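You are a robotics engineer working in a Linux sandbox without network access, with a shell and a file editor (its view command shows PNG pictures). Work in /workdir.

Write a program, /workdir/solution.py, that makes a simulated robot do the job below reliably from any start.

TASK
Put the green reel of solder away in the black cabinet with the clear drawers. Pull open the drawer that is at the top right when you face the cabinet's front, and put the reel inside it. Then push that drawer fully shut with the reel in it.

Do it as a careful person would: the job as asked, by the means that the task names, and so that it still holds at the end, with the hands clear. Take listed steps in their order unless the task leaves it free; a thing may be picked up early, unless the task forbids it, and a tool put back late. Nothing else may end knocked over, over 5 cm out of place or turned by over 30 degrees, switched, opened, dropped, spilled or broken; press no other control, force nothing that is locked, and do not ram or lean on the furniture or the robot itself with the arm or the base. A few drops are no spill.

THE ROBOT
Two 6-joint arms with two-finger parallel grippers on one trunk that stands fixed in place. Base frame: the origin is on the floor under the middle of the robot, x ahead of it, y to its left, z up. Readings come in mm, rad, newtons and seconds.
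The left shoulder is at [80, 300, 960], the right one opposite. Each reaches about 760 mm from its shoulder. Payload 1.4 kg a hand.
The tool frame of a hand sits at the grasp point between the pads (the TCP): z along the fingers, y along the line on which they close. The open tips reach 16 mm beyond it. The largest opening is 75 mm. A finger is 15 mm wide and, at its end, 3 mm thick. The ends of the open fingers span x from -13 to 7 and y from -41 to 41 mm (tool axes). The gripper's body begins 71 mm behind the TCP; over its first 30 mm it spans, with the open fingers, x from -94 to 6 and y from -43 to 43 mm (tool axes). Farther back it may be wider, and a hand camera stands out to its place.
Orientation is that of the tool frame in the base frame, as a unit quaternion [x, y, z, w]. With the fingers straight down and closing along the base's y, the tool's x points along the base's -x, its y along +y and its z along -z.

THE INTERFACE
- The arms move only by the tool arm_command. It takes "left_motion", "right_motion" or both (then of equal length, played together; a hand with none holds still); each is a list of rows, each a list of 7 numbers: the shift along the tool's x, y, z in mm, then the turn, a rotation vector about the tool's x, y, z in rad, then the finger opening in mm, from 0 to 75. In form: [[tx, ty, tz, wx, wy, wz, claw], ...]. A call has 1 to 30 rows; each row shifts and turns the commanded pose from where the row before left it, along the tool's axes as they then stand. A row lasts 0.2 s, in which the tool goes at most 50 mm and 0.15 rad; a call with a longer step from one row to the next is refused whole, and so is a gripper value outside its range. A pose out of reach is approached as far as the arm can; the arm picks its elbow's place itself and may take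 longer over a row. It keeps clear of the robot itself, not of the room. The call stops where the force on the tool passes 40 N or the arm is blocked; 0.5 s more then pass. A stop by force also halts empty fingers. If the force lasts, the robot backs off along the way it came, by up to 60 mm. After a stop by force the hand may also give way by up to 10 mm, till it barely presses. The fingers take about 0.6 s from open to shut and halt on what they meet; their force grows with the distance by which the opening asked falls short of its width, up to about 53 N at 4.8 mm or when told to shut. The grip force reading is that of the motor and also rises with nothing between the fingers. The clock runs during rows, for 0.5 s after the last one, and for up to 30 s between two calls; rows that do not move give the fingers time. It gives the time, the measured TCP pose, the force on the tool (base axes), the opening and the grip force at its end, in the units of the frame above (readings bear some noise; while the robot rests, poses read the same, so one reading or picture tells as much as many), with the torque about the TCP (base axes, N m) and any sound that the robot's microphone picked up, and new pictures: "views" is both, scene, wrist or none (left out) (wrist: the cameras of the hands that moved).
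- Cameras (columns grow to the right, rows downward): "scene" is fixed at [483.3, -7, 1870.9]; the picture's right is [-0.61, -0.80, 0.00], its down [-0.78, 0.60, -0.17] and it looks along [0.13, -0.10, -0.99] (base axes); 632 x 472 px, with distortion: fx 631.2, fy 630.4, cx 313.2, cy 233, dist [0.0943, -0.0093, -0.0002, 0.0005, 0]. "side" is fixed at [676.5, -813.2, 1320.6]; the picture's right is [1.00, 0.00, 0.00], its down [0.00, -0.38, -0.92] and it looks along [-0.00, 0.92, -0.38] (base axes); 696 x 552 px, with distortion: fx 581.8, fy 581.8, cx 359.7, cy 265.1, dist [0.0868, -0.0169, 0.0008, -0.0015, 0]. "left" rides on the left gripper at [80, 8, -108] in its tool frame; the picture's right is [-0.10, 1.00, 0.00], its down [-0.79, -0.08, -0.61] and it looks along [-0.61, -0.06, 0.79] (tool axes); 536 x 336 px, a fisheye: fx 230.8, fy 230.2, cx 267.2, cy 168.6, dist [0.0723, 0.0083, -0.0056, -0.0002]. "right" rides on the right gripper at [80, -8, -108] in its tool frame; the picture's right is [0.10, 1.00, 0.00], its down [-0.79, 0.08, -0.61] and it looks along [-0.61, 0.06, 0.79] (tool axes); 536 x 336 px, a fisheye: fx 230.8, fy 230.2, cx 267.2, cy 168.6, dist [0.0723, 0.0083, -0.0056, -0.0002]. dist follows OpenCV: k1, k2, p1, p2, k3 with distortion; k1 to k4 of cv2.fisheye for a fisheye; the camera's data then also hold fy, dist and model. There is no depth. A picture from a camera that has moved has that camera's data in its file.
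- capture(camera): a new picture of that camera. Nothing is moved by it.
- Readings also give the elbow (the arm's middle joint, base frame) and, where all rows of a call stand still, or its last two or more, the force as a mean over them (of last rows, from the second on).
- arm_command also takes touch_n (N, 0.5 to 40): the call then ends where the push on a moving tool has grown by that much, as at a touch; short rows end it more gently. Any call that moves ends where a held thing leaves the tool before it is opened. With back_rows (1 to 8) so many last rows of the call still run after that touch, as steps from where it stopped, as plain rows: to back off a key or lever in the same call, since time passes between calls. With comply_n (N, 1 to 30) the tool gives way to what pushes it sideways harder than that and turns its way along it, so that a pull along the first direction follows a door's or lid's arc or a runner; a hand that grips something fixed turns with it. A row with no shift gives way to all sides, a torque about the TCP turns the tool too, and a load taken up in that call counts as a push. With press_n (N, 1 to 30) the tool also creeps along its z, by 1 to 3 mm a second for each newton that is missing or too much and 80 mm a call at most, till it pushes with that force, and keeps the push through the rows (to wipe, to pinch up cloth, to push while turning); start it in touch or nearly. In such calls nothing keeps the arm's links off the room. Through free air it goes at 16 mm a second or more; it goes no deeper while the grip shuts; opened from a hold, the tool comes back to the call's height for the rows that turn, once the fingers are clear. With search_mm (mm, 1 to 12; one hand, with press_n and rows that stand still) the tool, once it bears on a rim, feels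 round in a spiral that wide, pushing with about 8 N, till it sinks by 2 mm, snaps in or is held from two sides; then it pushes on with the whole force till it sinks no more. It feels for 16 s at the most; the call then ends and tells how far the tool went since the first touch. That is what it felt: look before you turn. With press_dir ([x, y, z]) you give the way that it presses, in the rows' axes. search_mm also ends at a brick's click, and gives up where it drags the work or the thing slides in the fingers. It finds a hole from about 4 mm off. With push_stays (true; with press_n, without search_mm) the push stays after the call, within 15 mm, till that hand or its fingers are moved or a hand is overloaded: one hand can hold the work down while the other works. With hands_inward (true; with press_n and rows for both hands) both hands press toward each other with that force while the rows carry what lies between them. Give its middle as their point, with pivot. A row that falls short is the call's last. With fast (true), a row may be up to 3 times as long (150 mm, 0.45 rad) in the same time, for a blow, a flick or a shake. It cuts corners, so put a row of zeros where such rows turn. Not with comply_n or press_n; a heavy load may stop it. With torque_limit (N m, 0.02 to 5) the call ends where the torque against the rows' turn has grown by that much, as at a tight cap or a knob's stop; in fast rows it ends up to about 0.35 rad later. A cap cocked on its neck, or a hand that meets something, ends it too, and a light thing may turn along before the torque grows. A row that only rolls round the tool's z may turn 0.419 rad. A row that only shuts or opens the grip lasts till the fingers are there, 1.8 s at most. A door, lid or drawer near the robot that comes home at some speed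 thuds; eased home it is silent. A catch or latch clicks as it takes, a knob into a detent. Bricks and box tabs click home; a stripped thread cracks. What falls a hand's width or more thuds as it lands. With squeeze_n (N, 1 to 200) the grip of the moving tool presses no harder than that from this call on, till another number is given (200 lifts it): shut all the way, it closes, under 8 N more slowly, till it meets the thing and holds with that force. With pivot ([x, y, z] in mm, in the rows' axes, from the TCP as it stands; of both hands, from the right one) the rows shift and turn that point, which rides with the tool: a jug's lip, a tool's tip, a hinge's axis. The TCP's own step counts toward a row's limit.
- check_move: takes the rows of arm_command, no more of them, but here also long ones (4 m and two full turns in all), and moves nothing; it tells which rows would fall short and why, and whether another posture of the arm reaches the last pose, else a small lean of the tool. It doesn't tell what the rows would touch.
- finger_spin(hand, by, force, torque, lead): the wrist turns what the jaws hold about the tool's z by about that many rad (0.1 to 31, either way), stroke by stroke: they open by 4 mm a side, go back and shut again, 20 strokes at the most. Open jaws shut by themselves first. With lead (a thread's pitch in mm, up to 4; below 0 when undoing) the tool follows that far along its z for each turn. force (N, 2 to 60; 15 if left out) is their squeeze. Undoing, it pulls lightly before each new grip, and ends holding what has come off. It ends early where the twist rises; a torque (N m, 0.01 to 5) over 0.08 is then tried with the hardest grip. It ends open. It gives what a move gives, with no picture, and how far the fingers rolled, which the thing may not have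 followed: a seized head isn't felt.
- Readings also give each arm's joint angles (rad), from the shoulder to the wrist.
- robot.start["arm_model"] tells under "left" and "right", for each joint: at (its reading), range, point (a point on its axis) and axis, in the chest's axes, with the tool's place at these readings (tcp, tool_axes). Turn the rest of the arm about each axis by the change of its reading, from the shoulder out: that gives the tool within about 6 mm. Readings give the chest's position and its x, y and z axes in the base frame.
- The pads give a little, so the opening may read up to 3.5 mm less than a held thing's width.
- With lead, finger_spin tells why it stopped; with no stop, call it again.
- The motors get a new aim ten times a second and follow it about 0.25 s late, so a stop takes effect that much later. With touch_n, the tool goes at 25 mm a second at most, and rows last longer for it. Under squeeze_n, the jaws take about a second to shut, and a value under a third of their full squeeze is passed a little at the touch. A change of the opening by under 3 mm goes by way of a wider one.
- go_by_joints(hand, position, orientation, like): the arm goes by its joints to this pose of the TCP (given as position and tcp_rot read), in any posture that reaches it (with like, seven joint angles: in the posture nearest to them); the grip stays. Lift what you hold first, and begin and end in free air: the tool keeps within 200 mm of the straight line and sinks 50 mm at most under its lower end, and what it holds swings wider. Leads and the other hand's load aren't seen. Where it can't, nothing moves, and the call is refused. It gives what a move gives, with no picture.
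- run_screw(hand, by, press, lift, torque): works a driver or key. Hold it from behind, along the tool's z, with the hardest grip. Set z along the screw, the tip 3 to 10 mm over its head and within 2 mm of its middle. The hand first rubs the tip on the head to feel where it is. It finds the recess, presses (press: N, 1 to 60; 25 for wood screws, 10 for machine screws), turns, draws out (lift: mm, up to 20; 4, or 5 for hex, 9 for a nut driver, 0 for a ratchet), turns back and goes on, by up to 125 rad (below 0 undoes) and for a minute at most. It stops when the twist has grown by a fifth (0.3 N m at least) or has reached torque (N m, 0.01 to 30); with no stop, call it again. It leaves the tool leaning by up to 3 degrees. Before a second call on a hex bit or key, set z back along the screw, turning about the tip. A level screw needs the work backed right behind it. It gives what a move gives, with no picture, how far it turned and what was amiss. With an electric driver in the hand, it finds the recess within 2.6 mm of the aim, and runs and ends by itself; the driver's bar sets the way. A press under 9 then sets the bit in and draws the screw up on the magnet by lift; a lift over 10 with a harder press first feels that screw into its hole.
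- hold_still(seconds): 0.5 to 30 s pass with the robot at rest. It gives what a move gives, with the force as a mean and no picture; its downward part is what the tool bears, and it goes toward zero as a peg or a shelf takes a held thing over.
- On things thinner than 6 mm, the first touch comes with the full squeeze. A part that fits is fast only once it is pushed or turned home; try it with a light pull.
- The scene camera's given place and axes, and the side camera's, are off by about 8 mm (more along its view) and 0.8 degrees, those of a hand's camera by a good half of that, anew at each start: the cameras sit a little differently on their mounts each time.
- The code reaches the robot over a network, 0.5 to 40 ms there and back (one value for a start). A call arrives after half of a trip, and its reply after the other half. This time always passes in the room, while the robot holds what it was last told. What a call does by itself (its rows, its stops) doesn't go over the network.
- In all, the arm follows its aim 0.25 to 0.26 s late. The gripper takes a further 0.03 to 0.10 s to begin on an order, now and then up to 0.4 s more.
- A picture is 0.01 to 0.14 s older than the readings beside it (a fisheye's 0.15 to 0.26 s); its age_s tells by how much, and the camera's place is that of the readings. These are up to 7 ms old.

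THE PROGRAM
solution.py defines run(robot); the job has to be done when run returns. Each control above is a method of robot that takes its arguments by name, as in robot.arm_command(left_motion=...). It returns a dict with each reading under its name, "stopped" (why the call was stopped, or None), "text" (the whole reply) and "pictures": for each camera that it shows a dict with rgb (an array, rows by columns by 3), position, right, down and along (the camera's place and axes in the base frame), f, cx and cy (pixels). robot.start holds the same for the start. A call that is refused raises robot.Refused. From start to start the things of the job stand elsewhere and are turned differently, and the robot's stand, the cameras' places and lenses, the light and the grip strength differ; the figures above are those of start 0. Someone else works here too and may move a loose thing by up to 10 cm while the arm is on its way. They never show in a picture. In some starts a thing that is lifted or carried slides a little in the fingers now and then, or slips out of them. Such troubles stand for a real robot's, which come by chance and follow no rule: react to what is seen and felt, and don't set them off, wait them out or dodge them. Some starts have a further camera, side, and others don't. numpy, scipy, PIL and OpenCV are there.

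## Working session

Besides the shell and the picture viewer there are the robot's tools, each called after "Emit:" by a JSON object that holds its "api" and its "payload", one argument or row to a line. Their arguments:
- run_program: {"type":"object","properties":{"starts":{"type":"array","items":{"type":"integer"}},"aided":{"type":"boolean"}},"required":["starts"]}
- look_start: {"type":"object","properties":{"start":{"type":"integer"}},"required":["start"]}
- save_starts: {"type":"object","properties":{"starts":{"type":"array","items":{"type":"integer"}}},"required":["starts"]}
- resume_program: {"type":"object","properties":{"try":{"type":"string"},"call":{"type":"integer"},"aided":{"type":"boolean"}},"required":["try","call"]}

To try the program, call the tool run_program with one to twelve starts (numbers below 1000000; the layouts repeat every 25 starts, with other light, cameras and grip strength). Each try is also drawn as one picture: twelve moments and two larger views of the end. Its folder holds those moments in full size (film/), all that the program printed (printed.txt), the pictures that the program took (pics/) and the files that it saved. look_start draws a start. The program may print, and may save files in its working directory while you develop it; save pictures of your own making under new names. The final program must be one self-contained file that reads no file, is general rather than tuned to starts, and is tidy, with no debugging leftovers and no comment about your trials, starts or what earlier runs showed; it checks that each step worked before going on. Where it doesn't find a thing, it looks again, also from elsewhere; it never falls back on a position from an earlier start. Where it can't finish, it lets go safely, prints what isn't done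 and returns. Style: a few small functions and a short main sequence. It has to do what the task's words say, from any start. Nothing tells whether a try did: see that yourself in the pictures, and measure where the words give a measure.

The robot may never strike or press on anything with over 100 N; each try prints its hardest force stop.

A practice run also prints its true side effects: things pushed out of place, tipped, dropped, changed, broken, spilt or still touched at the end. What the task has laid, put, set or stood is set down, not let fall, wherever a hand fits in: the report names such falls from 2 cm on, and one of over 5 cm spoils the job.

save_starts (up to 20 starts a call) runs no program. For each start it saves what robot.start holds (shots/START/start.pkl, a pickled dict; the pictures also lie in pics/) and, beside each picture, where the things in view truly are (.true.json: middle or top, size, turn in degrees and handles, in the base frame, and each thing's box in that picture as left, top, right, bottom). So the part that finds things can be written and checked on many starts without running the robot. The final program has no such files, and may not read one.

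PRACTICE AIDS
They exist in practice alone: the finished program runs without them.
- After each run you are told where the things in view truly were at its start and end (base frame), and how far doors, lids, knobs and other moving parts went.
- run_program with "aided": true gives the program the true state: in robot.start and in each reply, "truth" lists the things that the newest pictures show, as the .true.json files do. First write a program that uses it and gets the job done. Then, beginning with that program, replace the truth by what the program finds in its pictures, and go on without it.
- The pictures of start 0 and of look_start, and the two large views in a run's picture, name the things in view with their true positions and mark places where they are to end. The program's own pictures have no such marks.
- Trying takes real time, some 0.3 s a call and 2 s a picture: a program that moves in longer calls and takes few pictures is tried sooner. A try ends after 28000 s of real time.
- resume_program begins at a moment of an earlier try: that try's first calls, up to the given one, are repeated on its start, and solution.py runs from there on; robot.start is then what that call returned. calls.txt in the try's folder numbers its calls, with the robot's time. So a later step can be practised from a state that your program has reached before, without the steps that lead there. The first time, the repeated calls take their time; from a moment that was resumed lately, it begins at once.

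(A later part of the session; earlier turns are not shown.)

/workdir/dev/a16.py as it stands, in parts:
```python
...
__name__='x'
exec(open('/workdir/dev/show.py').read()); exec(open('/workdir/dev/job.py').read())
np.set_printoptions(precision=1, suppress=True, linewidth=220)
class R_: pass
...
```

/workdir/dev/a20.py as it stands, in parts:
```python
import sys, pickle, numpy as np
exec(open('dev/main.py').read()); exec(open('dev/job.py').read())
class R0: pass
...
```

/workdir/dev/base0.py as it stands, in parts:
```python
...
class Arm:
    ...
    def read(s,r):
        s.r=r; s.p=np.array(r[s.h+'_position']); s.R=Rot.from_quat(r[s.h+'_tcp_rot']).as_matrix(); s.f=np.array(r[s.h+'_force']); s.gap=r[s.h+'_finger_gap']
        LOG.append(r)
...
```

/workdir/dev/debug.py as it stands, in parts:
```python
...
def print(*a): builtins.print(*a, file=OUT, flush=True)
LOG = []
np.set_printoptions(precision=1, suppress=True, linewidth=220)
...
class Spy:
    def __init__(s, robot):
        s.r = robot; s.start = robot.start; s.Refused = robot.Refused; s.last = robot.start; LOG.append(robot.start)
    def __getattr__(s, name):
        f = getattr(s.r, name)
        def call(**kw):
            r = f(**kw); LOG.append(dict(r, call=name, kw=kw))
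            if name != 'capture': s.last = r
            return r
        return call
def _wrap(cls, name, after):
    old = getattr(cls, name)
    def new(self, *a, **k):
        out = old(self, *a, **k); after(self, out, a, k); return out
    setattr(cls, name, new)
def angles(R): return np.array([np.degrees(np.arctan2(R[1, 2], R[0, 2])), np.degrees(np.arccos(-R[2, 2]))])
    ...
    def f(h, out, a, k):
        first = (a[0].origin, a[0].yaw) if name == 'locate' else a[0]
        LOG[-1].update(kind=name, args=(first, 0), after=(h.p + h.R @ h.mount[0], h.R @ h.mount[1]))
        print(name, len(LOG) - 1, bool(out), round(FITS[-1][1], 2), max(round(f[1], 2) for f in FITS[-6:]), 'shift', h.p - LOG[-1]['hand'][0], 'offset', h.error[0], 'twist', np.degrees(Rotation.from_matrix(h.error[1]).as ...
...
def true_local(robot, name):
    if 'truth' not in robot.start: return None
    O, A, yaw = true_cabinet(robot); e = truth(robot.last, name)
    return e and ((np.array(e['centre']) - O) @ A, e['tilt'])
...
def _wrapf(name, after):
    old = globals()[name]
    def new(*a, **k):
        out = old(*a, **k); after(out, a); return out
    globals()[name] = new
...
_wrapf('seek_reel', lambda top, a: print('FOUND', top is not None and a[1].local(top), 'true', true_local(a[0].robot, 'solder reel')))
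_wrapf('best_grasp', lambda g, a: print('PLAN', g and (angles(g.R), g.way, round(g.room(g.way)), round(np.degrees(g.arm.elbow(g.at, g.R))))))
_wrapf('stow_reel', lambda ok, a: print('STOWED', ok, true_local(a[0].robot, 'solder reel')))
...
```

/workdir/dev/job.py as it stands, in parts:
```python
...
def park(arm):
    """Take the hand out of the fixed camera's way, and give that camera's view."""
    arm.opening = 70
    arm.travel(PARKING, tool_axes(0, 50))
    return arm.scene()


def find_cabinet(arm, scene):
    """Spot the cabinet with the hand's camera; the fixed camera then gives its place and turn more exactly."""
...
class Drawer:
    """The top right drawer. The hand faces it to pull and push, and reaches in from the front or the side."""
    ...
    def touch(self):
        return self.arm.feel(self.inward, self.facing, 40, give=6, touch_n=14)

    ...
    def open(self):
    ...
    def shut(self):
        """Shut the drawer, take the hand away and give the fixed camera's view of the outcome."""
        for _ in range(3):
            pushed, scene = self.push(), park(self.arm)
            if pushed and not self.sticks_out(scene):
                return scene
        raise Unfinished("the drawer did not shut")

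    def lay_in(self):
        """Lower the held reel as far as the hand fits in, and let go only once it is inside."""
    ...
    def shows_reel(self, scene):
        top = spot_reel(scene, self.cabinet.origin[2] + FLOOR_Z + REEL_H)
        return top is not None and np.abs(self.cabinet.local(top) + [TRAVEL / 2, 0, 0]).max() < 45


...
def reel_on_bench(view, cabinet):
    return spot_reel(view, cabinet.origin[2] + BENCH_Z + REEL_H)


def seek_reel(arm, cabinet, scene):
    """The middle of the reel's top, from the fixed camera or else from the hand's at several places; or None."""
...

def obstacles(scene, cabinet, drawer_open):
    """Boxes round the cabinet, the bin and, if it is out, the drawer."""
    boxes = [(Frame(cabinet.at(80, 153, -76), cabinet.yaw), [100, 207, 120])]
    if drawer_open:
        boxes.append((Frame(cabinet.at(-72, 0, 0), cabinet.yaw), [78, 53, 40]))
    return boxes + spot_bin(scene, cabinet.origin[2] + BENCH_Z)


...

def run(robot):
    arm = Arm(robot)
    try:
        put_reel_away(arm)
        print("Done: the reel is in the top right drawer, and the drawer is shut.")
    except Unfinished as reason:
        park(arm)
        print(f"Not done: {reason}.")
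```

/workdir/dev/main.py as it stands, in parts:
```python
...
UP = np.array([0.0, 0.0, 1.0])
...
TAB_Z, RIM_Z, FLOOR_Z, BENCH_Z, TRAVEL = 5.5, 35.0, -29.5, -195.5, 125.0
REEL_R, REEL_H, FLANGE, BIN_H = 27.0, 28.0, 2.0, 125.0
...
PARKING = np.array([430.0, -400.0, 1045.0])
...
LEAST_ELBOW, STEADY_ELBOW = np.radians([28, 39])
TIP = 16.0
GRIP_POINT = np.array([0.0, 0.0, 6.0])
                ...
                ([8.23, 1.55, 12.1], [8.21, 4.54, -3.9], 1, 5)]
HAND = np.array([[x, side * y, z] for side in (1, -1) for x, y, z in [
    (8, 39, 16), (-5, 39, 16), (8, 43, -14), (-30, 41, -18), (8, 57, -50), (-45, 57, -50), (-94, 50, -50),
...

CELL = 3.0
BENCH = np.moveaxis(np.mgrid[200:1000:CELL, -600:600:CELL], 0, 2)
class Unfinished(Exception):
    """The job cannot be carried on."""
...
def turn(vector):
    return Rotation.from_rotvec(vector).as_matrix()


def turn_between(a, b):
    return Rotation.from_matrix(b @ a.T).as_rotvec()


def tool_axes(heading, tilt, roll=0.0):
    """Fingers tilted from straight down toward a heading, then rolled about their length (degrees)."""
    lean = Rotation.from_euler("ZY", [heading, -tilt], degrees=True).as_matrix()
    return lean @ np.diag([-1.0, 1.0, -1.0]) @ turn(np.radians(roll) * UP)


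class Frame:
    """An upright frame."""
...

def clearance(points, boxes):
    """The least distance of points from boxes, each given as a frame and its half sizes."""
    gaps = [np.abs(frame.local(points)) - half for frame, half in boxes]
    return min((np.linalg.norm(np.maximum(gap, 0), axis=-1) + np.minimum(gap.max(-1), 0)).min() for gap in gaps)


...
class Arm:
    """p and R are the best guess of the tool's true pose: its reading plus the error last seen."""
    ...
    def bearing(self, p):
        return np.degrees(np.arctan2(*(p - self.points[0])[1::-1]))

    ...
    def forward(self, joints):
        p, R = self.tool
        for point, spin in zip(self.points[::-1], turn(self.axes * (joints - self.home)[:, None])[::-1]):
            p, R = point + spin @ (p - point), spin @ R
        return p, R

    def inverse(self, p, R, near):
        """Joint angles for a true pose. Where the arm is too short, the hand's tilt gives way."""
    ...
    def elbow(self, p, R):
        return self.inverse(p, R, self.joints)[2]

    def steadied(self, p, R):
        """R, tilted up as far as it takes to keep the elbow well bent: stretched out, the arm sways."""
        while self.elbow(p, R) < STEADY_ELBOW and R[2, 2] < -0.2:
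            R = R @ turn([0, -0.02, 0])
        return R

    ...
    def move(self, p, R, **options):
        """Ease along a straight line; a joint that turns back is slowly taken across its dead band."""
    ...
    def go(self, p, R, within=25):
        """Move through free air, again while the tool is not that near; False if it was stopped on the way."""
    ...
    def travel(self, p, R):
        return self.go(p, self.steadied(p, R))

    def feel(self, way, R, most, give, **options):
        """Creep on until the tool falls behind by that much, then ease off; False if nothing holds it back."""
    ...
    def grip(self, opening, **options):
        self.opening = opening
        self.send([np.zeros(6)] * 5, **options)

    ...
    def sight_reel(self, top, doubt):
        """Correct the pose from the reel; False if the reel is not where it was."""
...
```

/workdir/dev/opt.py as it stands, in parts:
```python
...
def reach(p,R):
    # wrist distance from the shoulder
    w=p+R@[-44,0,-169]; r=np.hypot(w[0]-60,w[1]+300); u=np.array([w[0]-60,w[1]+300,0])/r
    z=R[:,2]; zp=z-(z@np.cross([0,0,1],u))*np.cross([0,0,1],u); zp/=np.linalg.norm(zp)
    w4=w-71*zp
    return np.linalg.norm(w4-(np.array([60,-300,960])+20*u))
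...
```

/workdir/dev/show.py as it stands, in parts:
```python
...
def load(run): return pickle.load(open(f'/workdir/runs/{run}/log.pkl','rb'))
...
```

View /workdir/pics/z.png

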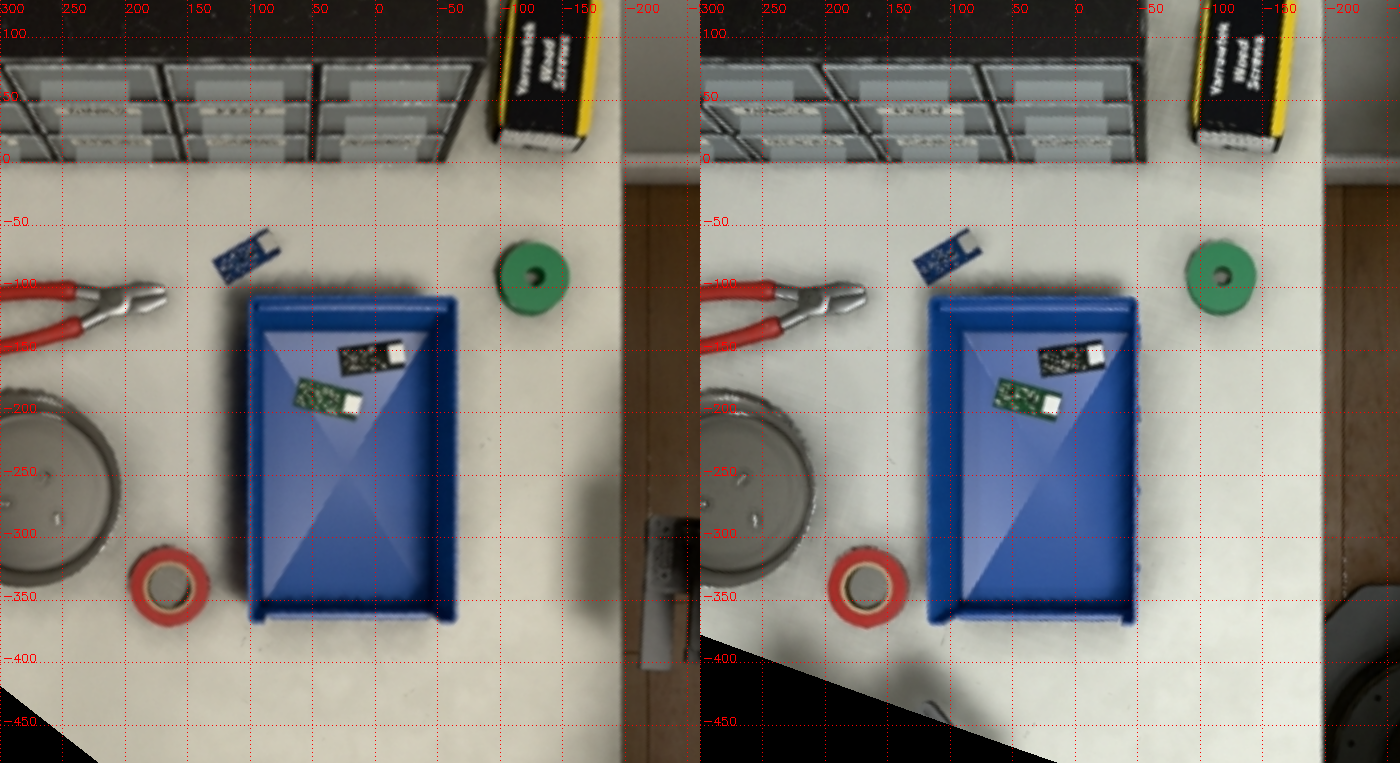

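```bash
cd /workdir; cat > dev/a25.py <<'E'
import sys
args=sys.argv[1:]; sys.argv=['x','g']
exec(open('/workdir/dev/a16.py').read())
rob=R_(); rob.start=pickle.load(open('/workdir/shots/0/start.pkl','rb')); arm=Arm(rob)
arm.error=np.array([-6.,0,10]),turn(np.radians([0,-2,0]))
def hand(gap):
    h=gap/2; segs=[((8,h+1.5,16),(8,h+6,-14)),((8,h+6,-14),(8.6,h+18.5,-44)),((-3,h+2,16),(-36,h+4,-25)),((8.6,h+18.5,-44),(-45,h+18.5,-50)),((-45,h+18.5,-50),(-94,43,-71)),
      ((6,43,-71),(6,43,-101)),((6,43,-71),(-94,43,-71)),((-94,43,-71),(-94,43,-101)),((6,43,-101),(-94,43,-101)),((6,15,-108),(70,15,-108)),((93,21,-95),(93,21,-121)),((70,21,-95),(93,21,-95)),((-5,40,-101),(-5,40,-200)),((-130,35,-135),(-130,35,-200)),((-5,40,-200),(-130,35,-200))]
    P=np.vstack([np.linspace(a,b,5) for a,b in segs]); return np.r_[P,P*[1,-1,1],P*[1,0,1]][...]
def wrist_elbow(p,R):
    return arm.inverse(p,R,np.radians([15,70,50,0,90,0]))
def run(origin,mode,dbin=(0,0),E=33,drawer=False):
    cab=Frame(np.array(origin),0)
    boxes=[(Frame(cab.at(80,153,-76),0),[82,207,120]),(Frame(cab.at(-247.5+dbin[0],23+dbin[1],BENCH_Z),0),[117.5,75,125])]
    if drawer: boxes.append((Frame(cab.at(-72,0,0),0),[73,48,35]))
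    gap,pt,dz,rolls,tilts={'G':(66,6,-1,[0],(42,47,52,55)),'T':(66,12,-3,[0],(42,47,52,55)),'P':(0,15,0,(-90,-60,-40,-20,0,20,40,60,90),(35,42,48,54,60))}[mode]
    H=hand(gap)
    print(mode,origin,dbin,'drawer',drawer)
    for X in (-47,-62,-80):
        row=''
        for Y in (-10,-30,-50,-70,-90,-120):
            top=cab.at(X,Y,BENCH_Z+REEL_H+dz); c=[]
            for lean in range(-10,70,5):
              for tilt in tilts:
                for roll in rolls:
                    R=tool_axes(arm.bearing(top)+lean,tilt,roll); at=top-R@[0,0,pt]; P=at+H@R.T
                    if P[:,2].min()<745: continue
                    c.append((clearance(P,boxes),lean,tilt,roll,at,R))
            c.sort(key=lambda x:-x[0])
            for r,lean,tilt,roll,at,R in c:
                q=wrist_elbow(at,R)
                if q[2]>np.radians(E): row+=f' {r:4.0f}({lean:3},{tilt},{roll:3})'; break
            else: row+='       ----       '
        print(X,row,flush=True)
for a in args: eval('run('+a+')')
E
A="(787,-73,935.5)"; B="(787,-173,935.5)"; (python3 dev/a25.py "$A,'G'" "$A,'T'" "$B,'G'" "$A,'G',(0,40)" "$A,'G',(0,70)" > /tmp/g1.txt &  python3 dev/a25.py "$A,'P'" > /tmp/g2.txt; wait); cat /tmp/g1.txt /tmp/g2.txt
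```

```text
G (787, -73, 935.5) (0, 0) drawer False
-47        ----              ----              ----              ----              ----          41( 10,55,  0)
-62        ----              ----         -10( 10,55,  0)    3( 15,55,  0)   17( 20,55,  0)   43( 25,55,  0)
-80   -30( 20,55,  0)  -18( 20,55,  0)  -13( 10,52,  0)   -1( 30,55,  0)   17( 35,55,  0)   45( 35,55,  0)
T (787, -73, 935.5) (0, 0) drawer False
-47        ----              ----              ----          -6(  0,55,  0)   19( 10,55,  0)   44( 15,55,  0)
-62        ----         -23( 10,55,  0)   -4( 15,55,  0)    3( 20,55,  0)   20( 25,55,  0)   47( 30,55,  0)
-80   -31( 20,55,  0)  -20( 20,52,  0)  -11( 30,55,  0)   -2( 30,55,  0)   20( 35,55,  0)   48( 35,55,  0)
G (787, -173, 935.5) (0, 0) drawer False
-47   -20( 10,55,  0)  -18( 15,55,  0)  -11( 15,55,  0)    8( 20,55,  0)   22( 20,55,  0)   42( 20,55,  0)
-62   -26( 25,55,  0)  -16( 25,55,  0)    0( 30,55,  0)    4( 20,52,  0)   18( 30,55,  0)   42( 30,55,  0)
-80   -25( 35,55,  0)  -17( 30,52,  0)  -10( 40,55,  0)   -1( 40,55,  0)   14( 40,55,  0)   42( 40,55,  0)
G (787, -73, 935.5) (0, 40) drawer False
-47        ----              ----              ----              ----              ----          56( 10,55,  0)
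-62        ----              ----          12( 10,55,  0)   32( 15,55,  0)   51( 20,55,  0)   78( 25,55,  0)
-80   -14( 20,55,  0)   -3( 25,55,  0)   12( 25,55,  0)   34( 30,55,  0)   56( 35,55,  0)   83( 35,55,  0)
G (787, -73, 935.5) (0, 70) drawer False
-47        ----              ----              ----              ----              ----          56( 10,55,  0)
-62        ----              ----          39( 10,55,  0)   53( 15,55,  0)   61(  5,52,  0)   78( 25,55,  0)
-80     2( 20,55,  0)   23( 25,55,  0)   42( 25,55,  0)   60( 25,55,  0)   76( 25,52,  0)   93( 25,52,  0)
P (787, -73, 935.5) (0, 0) drawer False
-47    -1( 65,60,-90)   16( 65,60,-90)   33( 65,60,-90)   41( 60,60,-90)   52( 60,60,-90)   77( 60,60,-90)
-62    -1( 65,60,-90)   17( 65,60,-90)   34( 65,60,-90)   50( 65,60,-90)   63( 65,60,-90)   84( 65,60,-90)
-80    -0( 65,60,-90)   11( 65,60,-90)   25( 65,60,-90)   40( 65,60,-90)   56( 65,60,-90)   81( 65,60,-90)
```

```bash
cd /workdir; python3 - <<'E'
s=open('dev/a25.py').read()
s=s.replace("if q[2]>np.radians(E):","f=arm.forward(q)\n                if q[2]>np.radians(E) and np.linalg.norm(f[0]+arm.error[0]-at)<1 and np.linalg.norm(turn_between(arm.error[1]@f[1],R))<.02:")
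s=s.replace("({lean:3},{tilt},{roll:3})'","({lean:3},{tilt},{roll:4} e{np.degrees(q[2]):.0f})'")
s=s.replace("    if drawer:","    boxes.append((Frame(cab.at(65,-132,BENCH_Z),0),[55,38,52]))\n    if drawer:")
s=s.replace("(-90,-60,-40,-20,0,20,40,60,90),(35,42,48,54,60)","(-120,-90,-60,-30,0,30,60),(42,48,54,60,65)").replace("range(-10,70,5)","range(-10,80,10 if mode=='P' else 5)")
open('dev/a25.py','w').write(s)
E
A="(787,-73,935.5)"; (python3 dev/a25.py "$A,'P',E=38" "$A,'G',E=30" > /tmp/g1.txt &  python3 dev/a25.py "$A,'P',E=38,drawer=True" > /tmp/g2.txt; wait); cat /tmp/g1.txt /tmp/g2.txt
```

```text
P (787, -73, 935.5) (0, 0) drawer False
-47   -26( 40,65, -90 e43)  -18( 40,65, -60 e41)   -2( 40,65, -60 e45)   15( 40,65, -60 e49)   31( 40,65, -60 e52)   52( 40,60, -60 e49)
-62   -29( 40,65, -90 e54)  -16( 20,54, -30 e39)   -1( 40,65, -60 e55)   33( 50,65, -60 e41)   49( 50,65, -60 e45)   68( 30,65,  60 e42)
-80   -18( 50,65, -60 e42)   -0( 50,65, -60 e47)   14( 50,65, -60 e51)   31( 50,65, -60 e54)   49( 50,65, -60 e57)   76( 50,65, -60 e60)
G (787, -73, 935.5) (0, 0) drawer False
-47        ----              ----              ----              ----          17(  5,55,   0 e31)   39(  5,55,   0 e38)
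-62        ----         -29(  5,55,   0 e32)   -6( 15,55,   0 e32)    3( 15,55,   0 e38)   20( 25,55,   0 e30)   43( 25,55,   0 e37)
-80   -30( 20,55,   0 e34)  -18( 20,55,   0 e41)  -10( 30,55,   0 e32)   -1( 30,55,   0 e38)   17( 35,55,   0 e33)   45( 35,55,   0 e39)
P (787, -73, 935.5) (0, 0) drawer True
-47   -26( 40,65, -90 e43)  -18( 40,65, -60 e41)   -2( 40,65, -60 e45)   15( 40,65, -60 e49)   31( 40,65, -60 e52)   52( 40,60, -60 e49)
-62   -29( 40,65, -90 e54)  -16( 20,54, -30 e39)   -1( 40,65, -60 e55)   33( 50,65, -60 e41)   49( 50,65, -60 e45)   68( 30,65,  60 e42)
-80   -18( 50,65, -60 e42)   -0( 50,65, -60 e47)   14( 50,65, -60 e51)   31( 50,65, -60 e54)   49( 50,65, -60 e57)   76( 50,65, -60 e60)
```

```bash
cd /workdir; cp dev/main.py dev/main_024.py; cp dev/job.py dev/job_024.py; python3 - <<'E'
m=open('dev/main.py').read()
old=m[m.index('HAND = np.array('):m.index('CELL = 3.0')]
m=m.replace(old,'''FINGER = [(8, 2, 16), (8, 6, -14), (8, 19, -48), (-45, 19, -50), (-94, 12, -55), (-30, 4, -18), (-5, 2, 16)]
BODY = [(93, 21, -121), (93, 21, -95), (45, 15, -108), (6, 43, -100), (6, 43, -71), (-94, 43, -71), (-94, 43, -100),
        (-130, 35, -135), (-130, 35, -200), (-5, 40, -200), (6, 43, -100)]

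''')
m=m.replace('''def clearance(points, boxes):''','''def hand_points(opening):
    """Points along the edges of the hand and its camera, in tool axes."""
    lines = np.add(FINGER, [0, opening / 2, 0]), np.array(BODY)
    half = np.vstack([np.linspace(line[:-1], line[1:], 4).reshape(-1, 3) for line in lines])
    return np.r_[half, half * [1, -1, 1]]


def clearance(points, boxes):''')
m=m.replace('''        return self.inverse(p, R, self.joints)[2]
''','''        """The elbow's bend in a pose; 0 if the joints do not reach it."""
        joints = self.inverse(p, R, self.joints)
        return joints[2] if np.all((joints > self.limits[0] + 0.02) & (joints < self.limits[1] - 0.02)) else 0
''')
m=m.replace("R = R @ turn([0, -0.02, 0])","R = turn(0.03 * np.cross(R[:, 2], UP)) @ R")
open('dev/main.py','w').write(m)
j=open('dev/job.py').read()
a=j.index('def obstacles'); b=j.index('def run(robot)')
j=j[:a]+'''def obstacles(scene, cabinet):
    """Boxes round the cabinet, the open drawer and the bin."""
    return [(Frame(cabinet.at(80, 153, -76), cabinet.yaw), [100, 207, 120]),
            (Frame(cabinet.at(-72, 0, 0), cabinet.yaw), [78, 53, 40])] + spot_bin(scene, cabinet.origin[2] + BENCH_Z)


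class Reach:
    """A pose of the hand at the top of a reel on the bench, and the slanting way by which it gets there."""

    def __init__(self, arm, top, boxes, lean, tilt, roll, back):
        heading = arm.bearing(top) + lean
        self.arm, self.top, self.boxes, self.R = arm, top, boxes, tool_axes(heading, tilt, roll)
        self.at, self.way = top - UP - self.R @ self.POINT, Frame(np.zeros(3), heading).at(-back, 0, 135)
        room, elbow = self.room(self.way), arm.elbow(self.at, self.R)
        self.possible = room > self.LEAST_ROOM and elbow > STEADY_ELBOW - 0.05
        self.merit = min(room, 30) + 40 * min(elbow, 0.9) - 0.12 * abs(lean) - 0.3 * tilt - back / 40

    @classmethod
    def best(cls, arm, top, boxes):
        """The pose with the most room and the steadiest arm, or None."""
        reaches = [cls(arm, top, boxes, lean, *pose) for lean in range(-40, 61, 5) for pose in cls.POSES]
        return max((reach for reach in reaches if reach.possible), key=lambda reach: reach.merit, default=None)

    def room(self, way):
        path = self.at + np.r_[np.linspace(0 * way, way, 10), np.linspace(way, way + 140 * UP, 6)]
        return clearance(path[:, None] + hand_points(self.OPENING) @ self.R.T, self.boxes)

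    def approach(self):
        return self.arm.travel(self.at + self.way + 140 * UP, self.R) and self.arm.travel(self.at + self.way, self.R)

    def close_in(self):
        """Look at the reel at every stage of the way; False if it is no longer there."""
        arm = self.arm
        arm.opening = self.OPENING
        return self.approach() and arm.sight_reel(self.top, 13) and all(
            arm.go(self.at + part * self.way, self.R, within) and arm.sight_reel(self.top, 5)
            for part, within in self.STAGES)

    def leave(self, way):
        for spot in (self.at + way, self.at + way + 140 * UP):
            if not self.arm.travel(spot, self.R):
                self.arm.travel(spot, self.R)


class Grasp(Reach):
    """A hold on the reel's top flange."""
    OPENING, POINT, LEAST_ROOM = 70, GRIP_POINT, 0
    POSES = (42, 0, 70), (42, 0, 140), (47, 0, 110), (52, 0, 140)
    STAGES = (0.5, 12), (0.18, 9), (0, 7)

    def pick(self):
        """Grip the reel and lift it as straight as there is room for; True if it is in the hand."""
        arm = self.arm
        if self.close_in():
            if np.linalg.norm(self.at - arm.p) > 7:
                arm.move(self.at, self.R)
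            arm.grip(0, squeeze_n=25)
        if arm.holding:
            self.leave(max((self.way * [k, k, 1] for k in (0, 0.25, 0.5, 1)), key=lambda way: min(self.room(way), 20)))
        else:
            arm.grip(self.OPENING)
            self.leave(self.way)
        return arm.holding

    def set_down(self):
        self.approach()
        self.arm.go(self.at + 0.15 * self.way, self.R)
        self.arm.feel(-UP, self.R, 50, give=10)
        self.arm.grip(self.OPENING)
        self.leave(self.way)


class Rake(Reach):
    """Shut fingertips on the reel's top: they get in where there is no room or reach for a grasp."""
    OPENING, POINT, LEAST_ROOM = 0, np.array([5, 0, TIP]), -30
    POSES = (52, 0, 140), (56, -30, 140), (63, -60, 140), (56, 30, 140), (63, 60, 140)
    STAGES = (0.5, 12), (0.22, 9)

    def draw_toward(self, place):
        """Press lightly on the reel and slide it out along the way the hand came."""
        out = self.way * [1, 1, 0] / np.hypot(*self.way[:2])
        if self.close_in() and self.arm.go(self.at + 6 * UP, self.R, within=7):
            self.at = self.at + out * np.clip((place - self.top) @ out, 30, 90)
            self.arm.move(self.at, self.R, press_n=6, press_dir=list(-UP @ self.R))
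            self.arm.go(self.at + 30 * UP, self.R)
        self.leave(self.way * [0.5, 0.5, 1])


def stow_reel(arm, drawer, place):
    """Put the reel into the open drawer; False if it cannot be found or got at."""
    cabinet, lifted, laid = drawer.cabinet, False, False
    for _ in range(10):
        arm.error = drawer.reaching_error
        scene = park(arm)
        if lifted and drawer.shows_reel(scene) or laid and reel_on_bench(scene, cabinet) is None:
            return True
        top, boxes, lifted, laid = seek_reel(arm, cabinet, scene), obstacles(scene, cabinet), False, False
        if top is None:
            break
        if grasp := Grasp.best(arm, top, boxes):
            lifted = grasp.pick()
            laid = lifted and drawer.lay_in()
            if arm.holding:
                grasp.set_down()
        elif rake := Rake.best(arm, top, boxes):
            rake.draw_toward(place)
        else:
            break
    return False


# The job

def put_reel_away(arm):
    scene = park(arm)
    cabinet = find_cabinet(arm, scene)
    place = seek_reel(arm, cabinet, scene)
    if place is None:
        raise Unfinished("the reel was not found")
    drawer = Drawer(arm, cabinet, scene)
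    for _ in range(2):
        drawer.open()
        stowed = stow_reel(arm, drawer, place)
        scene = drawer.shut()
        if stowed and reel_on_bench(scene, cabinet) is None:
            return
    raise Unfinished("the reel could not be put into the drawer")


'''+j[b:]
j=j.replace("touch_n=14","touch_n=25")
open('dev/job.py','w').write(j)
d=open('dev/debug.py').read()
a=d.index("_wrapf('best_grasp'"); b=d.index("\n",a)
d=d[:a]+'''_best = Reach.best.__func__
def _b(cls, *a):
    g = _best(cls, *a); print('PLAN', cls.__name__, g and (angles(g.R), round(np.degrees(np.arctan2(g.R[2, 1], -g.R[2, 0]))), g.way, round(g.room(g.way)), round(np.degrees(g.arm.elbow(g.at, g.R))))); return g
Reach.best = classmethod(_b)
_wrap(Rake, 'draw_toward', lambda d, ok, a, k: print('RAKED', true_local(d.arm.robot, 'solder reel')))'''+d[b:]
d=d.replace('''        def call(**kw):
            r = f(**kw)''','''        def call(**kw):
            if len(LOG) < len(REPLAY):
                r = REPLAY[len(LOG)]; assert r['call'] == name, (len(LOG), name)
            else: r = f(**kw)
            r = r''').replace("r = r; LOG","LOG").replace("s.r = robot; s.start = robot.start; s.Refused = robot.Refused; s.last = robot.start; LOG.append(robot.start)","s.r = robot; s.last = s.start = REPLAY[0] if REPLAY else robot.start; s.Refused = robot.Refused; LOG.append(s.start)").replace("LOG = []","LOG = []; REPLAY = []")
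open('dev/debug.py','w').write(d)
E
cat > dev/mk.sh <<'E'
# mk.sh [run call]: build the development solution, optionally replaying the log of a run up to a call
cd /workdir; cat dev/main.py dev/job.py dev/debug.py > solution.py
[ -n "$1" ] && python3 - "$1" "$2" >> solution.py <<'P'
import sys,pickle,zlib,base64
L=pickle.load(open(f'/workdir/runs/{sys.argv[1]}/log.pkl','rb'))[:int(sys.argv[2])+1]
L[0]=dict(L[0],pictures={'right':L[0]['pictures']['right']})
print('import zlib, base64\nREPLAY += pickle.loads(zlib.decompress(base64.b64decode(%r)))' % base64.b64encode(zlib.compress(pickle.dumps(L))))
P
python3 -c "import ast;ast.parse(open('solution.py').read())"; ls -la solution.py
E
sed -n 12,26p dev/debug.py; for s in 24 13 18; do grep -n -E 'capture' runs/024_start$s/calls.txt | cut -c1-90 | tr '\n' ';'; echo; done; head -3 runs/024_start24/calls.txt | cut -c1-200
cat > dev/a26.py <<'E'
import sys
args=sys.argv[1:]; sys.argv=['x','g']
exec(open('/workdir/dev/a16.py').read())
rob=R_(); rob.start=pickle.load(open('/workdir/shots/0/start.pkl','rb')); arm=Arm(rob)
arm.error=np.array([-6.,0,10]),turn(np.radians([0,-2,0])); arm.joints=arm.inverse(PARKING,tool_axes(0,50),arm.joints)
spot_bin=lambda s,z:[(Frame(cab.at(-247.5,23,BENCH_Z),cab.yaw),[120,78,125])]
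for a in args:
    cab={'A':Frame(np.array([787,-73,935.5]),0),'B':Frame(np.array([787,-173,935.5]),0),'C':Frame(np.array([717,-113,935.5]),-45)}[a]; print(a)
    for X in (-47,-65,-85,-130,-200):
        row=''
        for Y in (-10,-30,-50,-75,-100,-130,-165):
            top=cab.at(X,Y,BENCH_Z+REEL_H); b=obstacles(None,cab)
            if clearance(top[None],b[2:])<30: row+='        .        '; continue
            g=Grasp.best(arm,top,b) or Rake.best(arm,top,b)
            if not g: row+='       ----      '; continue
            up=g.at+g.way+140*UP
            row+=f' {type(g).__name__[0]}{g.room(g.way):3.0f} {(np.degrees(np.arctan2(g.R[1,2],g.R[0,2]))-arm.bearing(top)):3.0f}/{np.degrees(np.arctan2(g.R[2,1],-g.R[2,0])):3.0f} {np.degrees(arm.elbow(g.at,g.R)):2.0f},{np.degrees(arm.elbow(up,arm.steadied(up,g.R))):2.0f}'
        print(f'{X:4}',row,flush=True)
E
(python3 dev/a26.py A B > /tmp/g1.txt &  python3 dev/a26.py C > /tmp/g2.txt; wait); cat /tmp/g1.txt /tmp/g2.txt
```

```text
    return np.array(t['handles'][0]) + axes @ [10, 0, -5.5], axes, yaw
class Spy:
    def __init__(s, robot):
        s.r = robot; s.last = s.start = REPLAY[0] if REPLAY else robot.start; s.Refused = robot.Refused; LOG.append(s.start)
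    def __getattr__(s, name):
        f = getattr(s.r, name)
        def call(**kw):
            if len(LOG) < len(REPLAY):
                r = REPLAY[len(LOG)]; assert r['call'] == name, (len(LOG), name)
            else: r = f(**kw)
            LOG.append(dict(r, call=name, kw=kw))
            if name != 'capture': s.last = r
            return r
        return call
def _wrap(cls, name, after):
2:2 5.6 s capture;4:4 12.1 s capture;6:6 20.8 s capture;10:10 33.5 s capture;26:26 76.2 s capture;29:29 87.7 s capture;31:31 92.1 s capture;33:33 95.8 s capture;38:38 112.0 s capture;40:40 117.4 s capture;54:54 161.1 s capture;69:69 205.4 s capture;85:85 252.3 s capture;87:87 258.1 s capture;
2:2 5.6 s capture;4:4 12.1 s capture;6:6 20.7 s capture;10:10 33.4 s capture;26:26 76.1 s capture;29:29 87.6 s capture;31:31 92.0 s capture;33:33 95.7 s capture;38:38 112.1 s capture;51:51 154.4 s capture;66:66 198.7 s capture;82:82 246.0 s capture;84:84 251.2 s capture;
2:2 5.6 s capture;4:4 12.0 s capture;6:6 20.1 s capture;10:10 32.3 s capture;27:27 76.1 s capture;30:30 87.8 s capture;32:32 92.0 s capture;37:37 107.8 s capture;39:39 113.3 s capture;53:53 157.1 s capture;55:55 162.1 s capture;
1 5.5 s arm_command
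2 5.6 s capture
3 12.1 s arm_command
A
 -47        ----       R-25  40/-60 41,56 R-20  35/-60 51,70 R  8  45/-60 41,43 R 32  10/ 30 39,72 R 32   0/ 30 50,79 R 60   0/ 30 53,80
 -65        ----       R-20  25/-30 44,66 R -0  25/ 60 37,69 R 21  20/ 30 38,65 G  4   5/ -0 43,74 G 29   0/  0 47,76 G 61   0/  0 50,77
 -85  R-24  35/-30 44,53 R -3  30/ 60 38,63 R 13  30/ 60 43,65 R 28  25/ 30 47,64 G  7  20/ -0 51,70 G 31  10/  0 59,80 G 60  -0/  0 52,63
-130         .                .                .                .         G 16  45/  0 53,40 G 30  35/  0 60,47 G 57   0/  0 67,53
-200         .                .                .                .         G 24  60/ -0 67, 0 G 30  15/ -0 103,106 G 57   0/  0 95,80
B
 -47        ----       R-20  30/-30 42,59 R -8  35/-30 37,49 R  4  15/ 30 42,71 R 35  20/ 30 36,64 G 28   5/ -0 36,71 R 35   0/ 30 54,81
 -65  R-29  35/-30 48,55 R-20  35/-30 50,57 R -9  20/ 30 49,70 R 17  25/ 30 44,62 G  3  10/  0 50,76 G 31  10/  0 50,76 G 49   0/ -0 51,78
 -85  R-26  40/-30 55,51 R-12  35/ 60 45,57 R  1  30/ 30 50,59 R 23  30/ 30 51,60 G  8  30/  0 50,60 G 29  15/  0 51,59 G 50   0/  0 53,64
-130         .                .                .                .         G 13  50/ -0 53,40 G 30  45/  0 53,41 G 51   0/  0 68,54
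-200         .                .                .                .         G 18  60/  0 74, 0 G 30  45/  0 86,61 G 51  -0/  0 96,81
C
 -47  R  8  35/-60 77,86 R 14  -5/ 60 89,111 R 23  25/-60 95,107 G 16  15/ -0 83,93 G 30  25/  0 81,76 G 34  -0/ -0 89,75 G 65   0/  0 99,84
 -65  R 10   0/ 60 83,107 R 24   0/ 60 90,111 R 34  -0/ 60 96,115 G 17  15/  0 86,95 G 29  25/ -0 84,78 G 35   0/  0 93,78 G 66   0/  0 103,87
 -85  R  9  10/ 60 81,103 R 24  10/ 60 88,107 G  1  40/  0 65,55 G 16  35/  0 79,74 G 31  30/  0 85,76 G 33   0/  0 96,81 G 64   0/  0 106,89
-130         .                .                .                .         G 30  25/  0 95,86 G 31   0/ -0 102,87 G 65   0/ -0 112,94
-200         .                .                .                .         G 31  10/ -0 111,113 G 36   0/  0 110,93 G 69   0/  0 120,100
```

```bash
cd /workdir; sed -i 's/range(-40, 61, 5) for pose/range(-40, 51, 5) for pose/' dev/job.py; python3 - <<'E'
s=open('dev/mk.sh').read()
s=s.replace('"$1" "$2" >>','"$@" >>').replace("L=pickle.load(open(f'/workdir/runs/{sys.argv[1]}/log.pkl','rb'))[:int(sys.argv[2])+1]","A=pickle.load(open(f'/workdir/runs/{sys.argv[1]}/log.pkl','rb')); L=A[:int(sys.argv[2])+1]; L[-1]=A[int(sys.argv[-1])]")
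open('dev/mk.sh','w').write(s)
E
sh dev/mk.sh 024_start24 25 37
```

```text
-rw-r--r-- 1 agent agent 2409799 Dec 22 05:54 solution.py
```

Emit:
{"api": "resume_program", "payload": {
  "try": "024_start24",
  "call": 37,
  "aided": true
}}

```text
start 24: the program ran to its end; ended at 1321 s after 395 calls; force stops 0; side effects: none; picture: runs/025_start24/film.png
truly, at the start (base frame, mm): top right small parts cabinet drawer middle [860.0, -73.0, 925.0], slid to 0.0 (shut 0.0, open 125.0); solder reel middle [687.0, -187.0, 754.0], turned 178.0 degrees; tester's TEST key middle [474.0, 357.0, 764.0], slid to -0.0 (shut 0.0, open 2.0); cell tester's contact clip middle [465.0, 383.0, 770.0], turned to -0.0 degrees (shut 0.0, open 100.0); cell tester middle [495.0, 380.0, 754.0], turned -96.0 degrees; pencil middle [270.0, 250.0, 744.0], turned -90.0 degrees; steel parts dish middle [520.0, 200.0, 761.0], turned -90.0 degrees; rechargeable cell middle [488.0, 475.0, 742.0], turned -66.0 degrees; rechargeable cell middle [529.0, 448.0, 742.0], turned -116.0 degrees; insulating tape middle [445.0, 90.0, 749.0], turned -90.0 degrees; small circuit board middle [450.0, 520.0, 744.0], turned -83.0 degrees; cross screwdriver middle [660.0, 330.0, 755.0], turned -6.0 degrees; cell charger's contact clip middle [600.0, 475.0, 770.0], turned to -0.0 degrees (shut 0.0, open 100.0); small circuit board middle [542.0, 518.0, 744.0], turned -89.0 degrees; pliers middle [658.0, 178.0, 748.0], turned -81.0 degrees; parts bin middle [540.0, -50.0, 802.0], turned -90.0 degrees
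truly, at the end (base frame, mm): top right small parts cabinet drawer middle [860.0, -73.0, 925.0], slid to -0.0 (shut 0.0, open 125.0); solder reel middle [671.0, -146.0, 754.0], turned -180.0 degrees; tester's TEST key middle [474.0, 357.0, 764.0], slid to -0.0 (shut 0.0, open 2.0); cell tester's contact clip middle [465.0, 383.0, 770.0], turned to -0.0 degrees (shut 0.0, open 100.0); cell tester middle [495.0, 380.0, 754.0], turned -96.0 degrees; pencil middle [270.0, 250.0, 744.0], turned -90.0 degrees; steel parts dish middle [520.0, 200.0, 761.0], turned -90.0 degrees; rechargeable cell middle [488.0, 475.0, 742.0], turned -66.0 degrees; rechargeable cell middle [529.0, 448.0, 742.0], turned -116.0 degrees; insulating tape middle [445.0, 90.0, 749.0], turned -90.0 degrees; small circuit board middle [450.0, 520.0, 744.0], turned -83.0 degrees; cross screwdriver middle [660.0, 330.0, 755.0], turned -6.0 degrees; cell charger's contact clip middle [600.0, 475.0, 770.0], turned to -0.0 degrees (shut 0.0, open 100.0); small circuit board middle [542.0, 518.0, 744.0], turned -89.0 degrees; pliers middle [658.0, 178.0, 748.0], turned -81.0 degrees; cell charger middle [641.0, 475.0, 757.0], turned -90.0 degrees
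truly, parts that move: top right small parts cabinet drawer slides from 0 (shut) to 125 (open) mm: 0 at the start, 0 to 124.8 on the way, -0 at the end; tester's TEST key slides from 0 (shut) to 2 (open) mm: -0 at the start, -0 to -0 on the way, -0 at the end; cell tester's contact clip turns from 0 (shut) to 100 (open) degrees: -0 at the start, -0 to -0 on the way, -0 at the end; cell charger's contact clip turns from 0 (shut) to 100 (open) degrees: -0 at the start, -0 to -0 on the way, -0 at the end; top third small parts cabinet drawer slides from 0 (shut) to 125 (open) mm: 0 at the start, 0 to 0 on the way, 0 at the end; middle right small parts cabinet drawer slides from 0 (shut) to 125 (open) mm: 0 at the start, 0 to 0 on the way, 0 at the end; middle third small parts cabinet drawer slides from 0 (shut) to 125 (open) mm: 0 at the start, 0 to 0 on the way, 0 at the end; bottom right small parts cabinet drawer slides from 0 (shut) to 125 (open) mm: 0 at the start, 0 to 0 on the way, 0 at the end
```

```bash
cd /workdir; grep -E '^(FOUND|RAKED|PICK|PLAN|reel)' runs/025_start24/out.txt | cut -c1-150 | head -34; echo; awk '/^PLAN Rake/{f=1} f{print} /^RAKED/{n++; if(n==1) exit}' runs/025_start24/out.txt | sed -e 's/lag \[[^]]*\]//' | cut -c1-170; grep -E '^RAKED' runs/025_start24/out.txt | cut -c1-60 | uniq -c
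```

```text
FOUND [ -99.3 -107.  -167.5] true (array([-100. , -114. , -181.5]), 0)
FOUND [ -87.4  -38.  -167.5] true (array([ -80. ,  -34. , -181.5]), 0)
PLAN Grasp None
PLAN Rake (array([48.7, 63. ]), 60, array([ -92.4, -105.2,  135. ]), 7, 38)
reel 31 True 0.82 0.82 shift [ -7.7 -19.9  12.8] offset [-23.8  10.3  17.9] twist [0.4 1.1 0.7] p [ 582.6 -224.4  912.7]
reel 33 True 0.73 0.82 shift [ -9.4   1.8 -10.9] offset [-33.2  12.2   7.1] twist [-0.1 -3.4  0.8] p [ 629.2 -150.6  830.3]
reel 35 True 0.63 0.82 shift [ 1.3  0.9 -2.5] offset [-31.8  13.1   4.6] twist [ 0.1 -3.7  0.8] p [ 665.  -123.2  796.3]
RAKED (array([-116. ,  -73. , -181.5]), 0)
FOUND [-129.4  -71.1 -167.5] true (array([-116. ,  -73. , -181.5]), 0)
PLAN Grasp None
PLAN Rake (array([32.1, 56. ]), 30, array([-118.6,  -74.3,  135. ]), 16, 78)
reel 49 True 0.96 0.96 shift [-20.1  -9.3  15.7] offset [-36.2  21.   20.8] twist [-0.6 -1.4  0.7] p [ 499.9 -211.2  921.8]
reel 51 True 0.91 0.96 shift [  4.5   0.4 -10.5] offset [-31.8  21.4  10.3] twist [-0.7 -1.1  0.7] p [ 586.  -165.5  833.6]
reel 53 True 0.93 0.96 shift [-0.3 -0.9 -3.7] offset [-32.   20.5   6.5] twist [ 0.4 -2.3  0.7] p [ 611.9 -144.5  799.3]
RAKED (array([-116. ,  -73. , -181.5]), 0)
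FOUND [-129.4  -71.1 -167.5] true (array([-116. ,  -73. , -181.5]), 0)
PLAN Grasp None
PLAN Rake (array([32.1, 56. ]), 30, array([-118.6,  -74.3,  135. ]), 16, 78)
reel 66 True 0.98 0.98 shift [-20.5  -9.2  12.8] offset [-36.6  21.1  18. ] twist [-0.4 -1.7  0.7] p [ 499.9 -210.2  920.2]
reel 68 True 0.89 0.98 shift [ 4.6  0.3 -7.5] offset [-31.9  21.3  10.5] twist [-0.6 -0.7  0.7] p [ 583.8 -166.3  833.3]
reel 70 True 0.89 0.98 shift [-1.  -0.6 -3.9] offset [-32.9  20.7   6.6] twist [ 0.1 -2.3  0.7] p [ 614.  -144.4  800.3]
RAKED (array([-116. ,  -73. , -181.5]), 0)
FOUND [-129.4  -71.1 -167.5] true (array([-116. ,  -73. , -181.5]), 0)
PLAN Grasp None
PLAN Rake (array([32.1, 56. ]), 30, array([-118.6,  -74.3,  135. ]), 16, 78)
reel 83 True 0.96 0.98 shift [-20.1  -9.9  14.1] offset [-36.2  20.3  19.2] twist [-0.2 -1.4  0.7] p [ 500.4 -212.1  921. ]
reel 85 True 0.95 0.98 shift [ 3.3  1.2 -8.3] offset [-32.9  21.6  10.9] twist [-0.7 -0.8  0.7] p [ 583.8 -164.7  833.1]
reel 87 True 0.95 0.98 shift [-0.1 -0.8 -4.3] offset [-33.   20.8   6.6] twist [ 0.2 -2.3  0.7] p [ 611.7 -144.6  798.6]
RAKED (array([-116. ,  -73. , -181.5]), 0)
FOUND [-129.4  -71.1 -167.5] true (array([-116. ,  -73. , -181.5]), 0)
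PLAN Grasp None
PLAN Rake (array([32.1, 56. ]), 30, array([-118.6,  -74.3,  135. ]), 16, 78)
reel 100 True 0.98 0.98 shift [-20.4  -8.3  14. ] offset [-36.5  22.   19.1] twist [-0.7 -1.6  0.7] p [ 500.  -209.6  919.6]
reel 102 True 0.95 0.98 shift [ 4.7 -0.8 -9.1] offset [-31.9  21.2  10. ] twist [-0.6 -1.   0.7] p [ 585.6 -166.3  833.9]

PLAN Rake (array([48.7, 63. ]), 60, array([ -92.4, -105.2,  135. ]), 7, 38)
 t129.6 p [ 589.4 -204.1 1049.7] [48. 63.] e59 miss [-1.8  0.8  4.4]  f [ 5. -0.  1.] gap 0.0 | 124.8 ([707, -107, 754], 0) 
 t134.2 p [ 590.3 -204.4  899.9] [49. 63.] e83 miss [-0.9  0.5 -5.4]  f [ 2. -1.  1.] gap 0.0 | 124.8 ([707, -107, 754], 0) 
reel 31 True 0.82 0.82 shift [ -7.7 -19.9  12.8] offset [-23.8  10.3  17.9] twist [0.4 1.1 0.7] p [ 582.6 -224.4  912.7]
 t138.6 p [ 638.6 -152.5  841.1] [49. 63.] e69 miss [ 1.2 -0.1  3.3]  f [-4. -0.  2.] gap 0.0 | 124.8 ([707, -107, 754], 0) 
reel 33 True 0.73 0.82 shift [ -9.4   1.8 -10.9] offset [-33.2  12.2   7.1] twist [-0.1 -3.4  0.8] p [ 629.2 -150.6  830.3]
 t142.3 p [ 663.6 -124.1  798.8] [49. 63.] e41 miss [ 0.3 -1.3 -1.2]  f [-7. -0.  2.] gap 0.0 | 124.8 ([707, -107, 754], 0) 
reel 35 True 0.63 0.82 shift [ 1.3  0.9 -2.5] offset [-31.8  13.1   4.6] twist [ 0.1 -3.7  0.8] p [ 665.  -123.2  796.3]
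 t145.6 p [686.7 -97.7 781.4] [45. 66.] e28 miss [3.1 2.  5.1]  f [-2. -1.  1.] gap 0.0 | 124.8 ([707, -107, 754], 0) 
 t149.2 p [ 657.3 -126.7  780.8] [50. 70.] e53 miss [13.1 17.9 10.5]  f [-11.   2.   8.] gap 0.0 | 124.8 ([682, -127, 754], 0) 
 t152.6 p [ 634.7 -154.   774.1] [49. 60.] e56 miss [ -9.5  -9.4 -26.2]  f [7. 2. 1.] gap 0.0 | 124.8 ([671, -146, 754], 0) 
 t155.7 p [ 635.1 -150.4  775.8] [49. 59.] e55 miss [ -9.1  -5.8 -24.5]  f [-2. -0. -1.] gap 0.0 | 124.8 ([671, -146, 754], 0) 
 t158.9 p [ 638.7 -146.8  786.7] [49. 61.] e56 miss [ -5.5  -2.2 -13.6]  f [ 5. -0. -3.] gap 0.0 | 124.8 ([671, -146, 754], 0) 
 t163.3 p [ 598.4 -195.9  907.5] [48. 63.] e73 miss [0.4 1.3 2.2]  f [ 5. -0. -2.] gap 0.0 | 124.8 ([671, -146, 754], 0) 
 t167.7 p [ 597.1 -196.3 1045.1] [49. 63.] e47 miss [-0.9  0.9 -0.2]  f [-6.  1. -2.] gap 0.0 | 124.8 ([671, -146, 754], 0) 
RAKED (array([-116. ,  -73. , -181.5]), 0)
      5 RAKED (array([-116. ,  -73. , -181.5]), 0)
      1 RAKED (array([-116. ,  -72. , -181.5]), 0)
     14 RAKED (array([-116. ,  -73. , -181.5]), 0)
```

```bash
cd /workdir; awk '/^RAKED/{n++} n==1{print} n==2{exit}' runs/025_start24/out.txt | cut -c1-200 | tail -11; python3 - <<'E'
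import pickle
L=pickle.load(open('/workdir/runs/025_start24/log.pkl','rb'))
for i in (37,55): print(L[i]['kw'].keys(), L[i]['text'][:500].replace('\n',' | '))
E
python3 dev/show.py 3 1 025_start24:31,35,53,49,26,44
```

```text
reel 49 True 0.96 0.96 shift [-20.1  -9.3  15.7] offset [-36.2  21.   20.8] twist [-0.6 -1.4  0.7] p [ 499.9 -211.2  921.8]
 t194.4 p [ 581.6 -165.9  844.1] [32. 56.] e94 miss [ 1.8 -0.9  3.3] lag [ 0.1  1.  -0.2 -0.6 -0.1  0. ] f [-5.  0.  1.] gap 0.0 | 124.8 ([671, -146, 754], 0) 
reel 51 True 0.91 0.96 shift [  4.5   0.4 -10.5] offset [-31.8  21.4  10.3] twist [-0.7 -1.1  0.7] p [ 586.  -165.5  833.6]
 t197.9 p [ 612.1 -143.6  803.1] [33. 56.] e84 miss [-0.9  0.7  0. ] lag [ 0.1  0.8 -0.7  0.7  0.5 -0.2] f [-6. -1.  1.] gap 0.0 | 124.8 ([671, -146, 754], 0) 
reel 53 True 0.93 0.96 shift [-0.3 -0.9 -3.7] offset [-32.   20.5   6.5] twist [ 0.4 -2.3  0.7] p [ 611.9 -144.5  799.3]
 t201.2 p [ 640.8 -127.6  780.4] [32. 56.] e69 miss [1.6 0.3 1.1] lag [0.1 0.6 0.2 0.1 0.  0.1] f [-6. -1.  2.] gap 0.0 | 124.8 ([671, -146, 754], 0) 
 t204.3 p [ 635.3 -136.5  774.2] [31. 63.] e80 miss [21.6  7.3  0.9] lag [-0.4 -4.2  2.1  8.4  0.6 -1.1] f [2. 1. 4.] gap 0.0 | 124.8 ([671, -146, 754], 0) 
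 t207.7 p [ 582.7 -151.   760.8] [34. 49.] e85 miss [-31.   -7.2 -42.5] lag [-0.1 -5.8 -1.3  6.9  0.5 -0.4] f [-2. -0. -2.] gap 0.0 | 124.8 ([671, -146, 754], 0) 
 t211.3 p [ 617.9 -144.4  806.4] [32. 57.] e81 miss [ 4.2 -0.6  3.1] lag [ 0.1 -0.9  0.4 -0.5 -0.3  0.4] f [-2. -0. -1.] gap 0.0 | 124.8 ([671, -146, 754], 0) 
 t215.7 p [ 553.2 -179.7  906.4] [32. 56.] e97 miss [-1.2  1.3 -1.9] lag [-0.3 -0.8  0.3  0.5 -0.5 -0.5] f [ 4.  1. -1.] gap 0.0 | 124.8 ([671, -146, 754], 0) 
 t220.3 p [ 553.4 -180.5 1049.7] [32. 56.] e73 miss [-1.   0.5  1.4] lag [-0.1  0.8 -0.6  0.2 -0.1  0.1] f [-6. -0. -1.] gap 0.0 | 124.8 ([671, -146, 754], 0) 
dict_keys(['right_motion', 'press_n', 'press_dir']) time: 149.2 | left_position: [396.2, 300.0, 885.9] | left_tcp_rot: [0.001, 1.0, -0.004, -0.001] | left_force: [0.0, 0.3, -0.3] | left_torque: [0.0, -0.03, 0.01] | left_finger_gap: 74.7 | left_grasp_force: 0.0 | left_joint angles: [-0.003, 0.464, 0.0, 1.627, 1.051, 1.564, -0.005] | left_elbow: [197.8, 299.8, 1194.6] | right_position: [689.1, -139.8, 776.2] | right_tcp_rot: [0.068, 0.829, 0.455, 0.319] | right_force: [-10.6, 1.6, 7.7] | right_torque: [0.15, -0.06, -0.01] | right_finger_gap: 0.0 | right_grasp_force: 45.2 | righ
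dict_keys(['right_motion', 'press_n', 'press_dir']) time: 204.3 | left_position: [396.2, 300.0, 885.9] | left_tcp_rot: [0.001, 1.0, -0.004, -0.001] | left_force: [0.6, 0.0, 0.2] | left_torque: [0.0, -0.03, 0.0] | left_finger_gap: 74.7 | left_grasp_force: 0.0 | left_joint angles: [-0.003, 0.464, 0.0, 1.627, 1.051, 1.564, -0.005] | left_elbow: [197.8, 299.8, 1194.6] | right_position: [667.3, -157.0, 767.7] | right_tcp_rot: [-0.018, 0.863, 0.252, 0.437] | right_force: [2.0, 0.7, 3.9] | right_torque: [0.02, 0.01, -0.04] | right_finger_gap: 0.0 | right_grasp_force: 45.3 | right_jo
```

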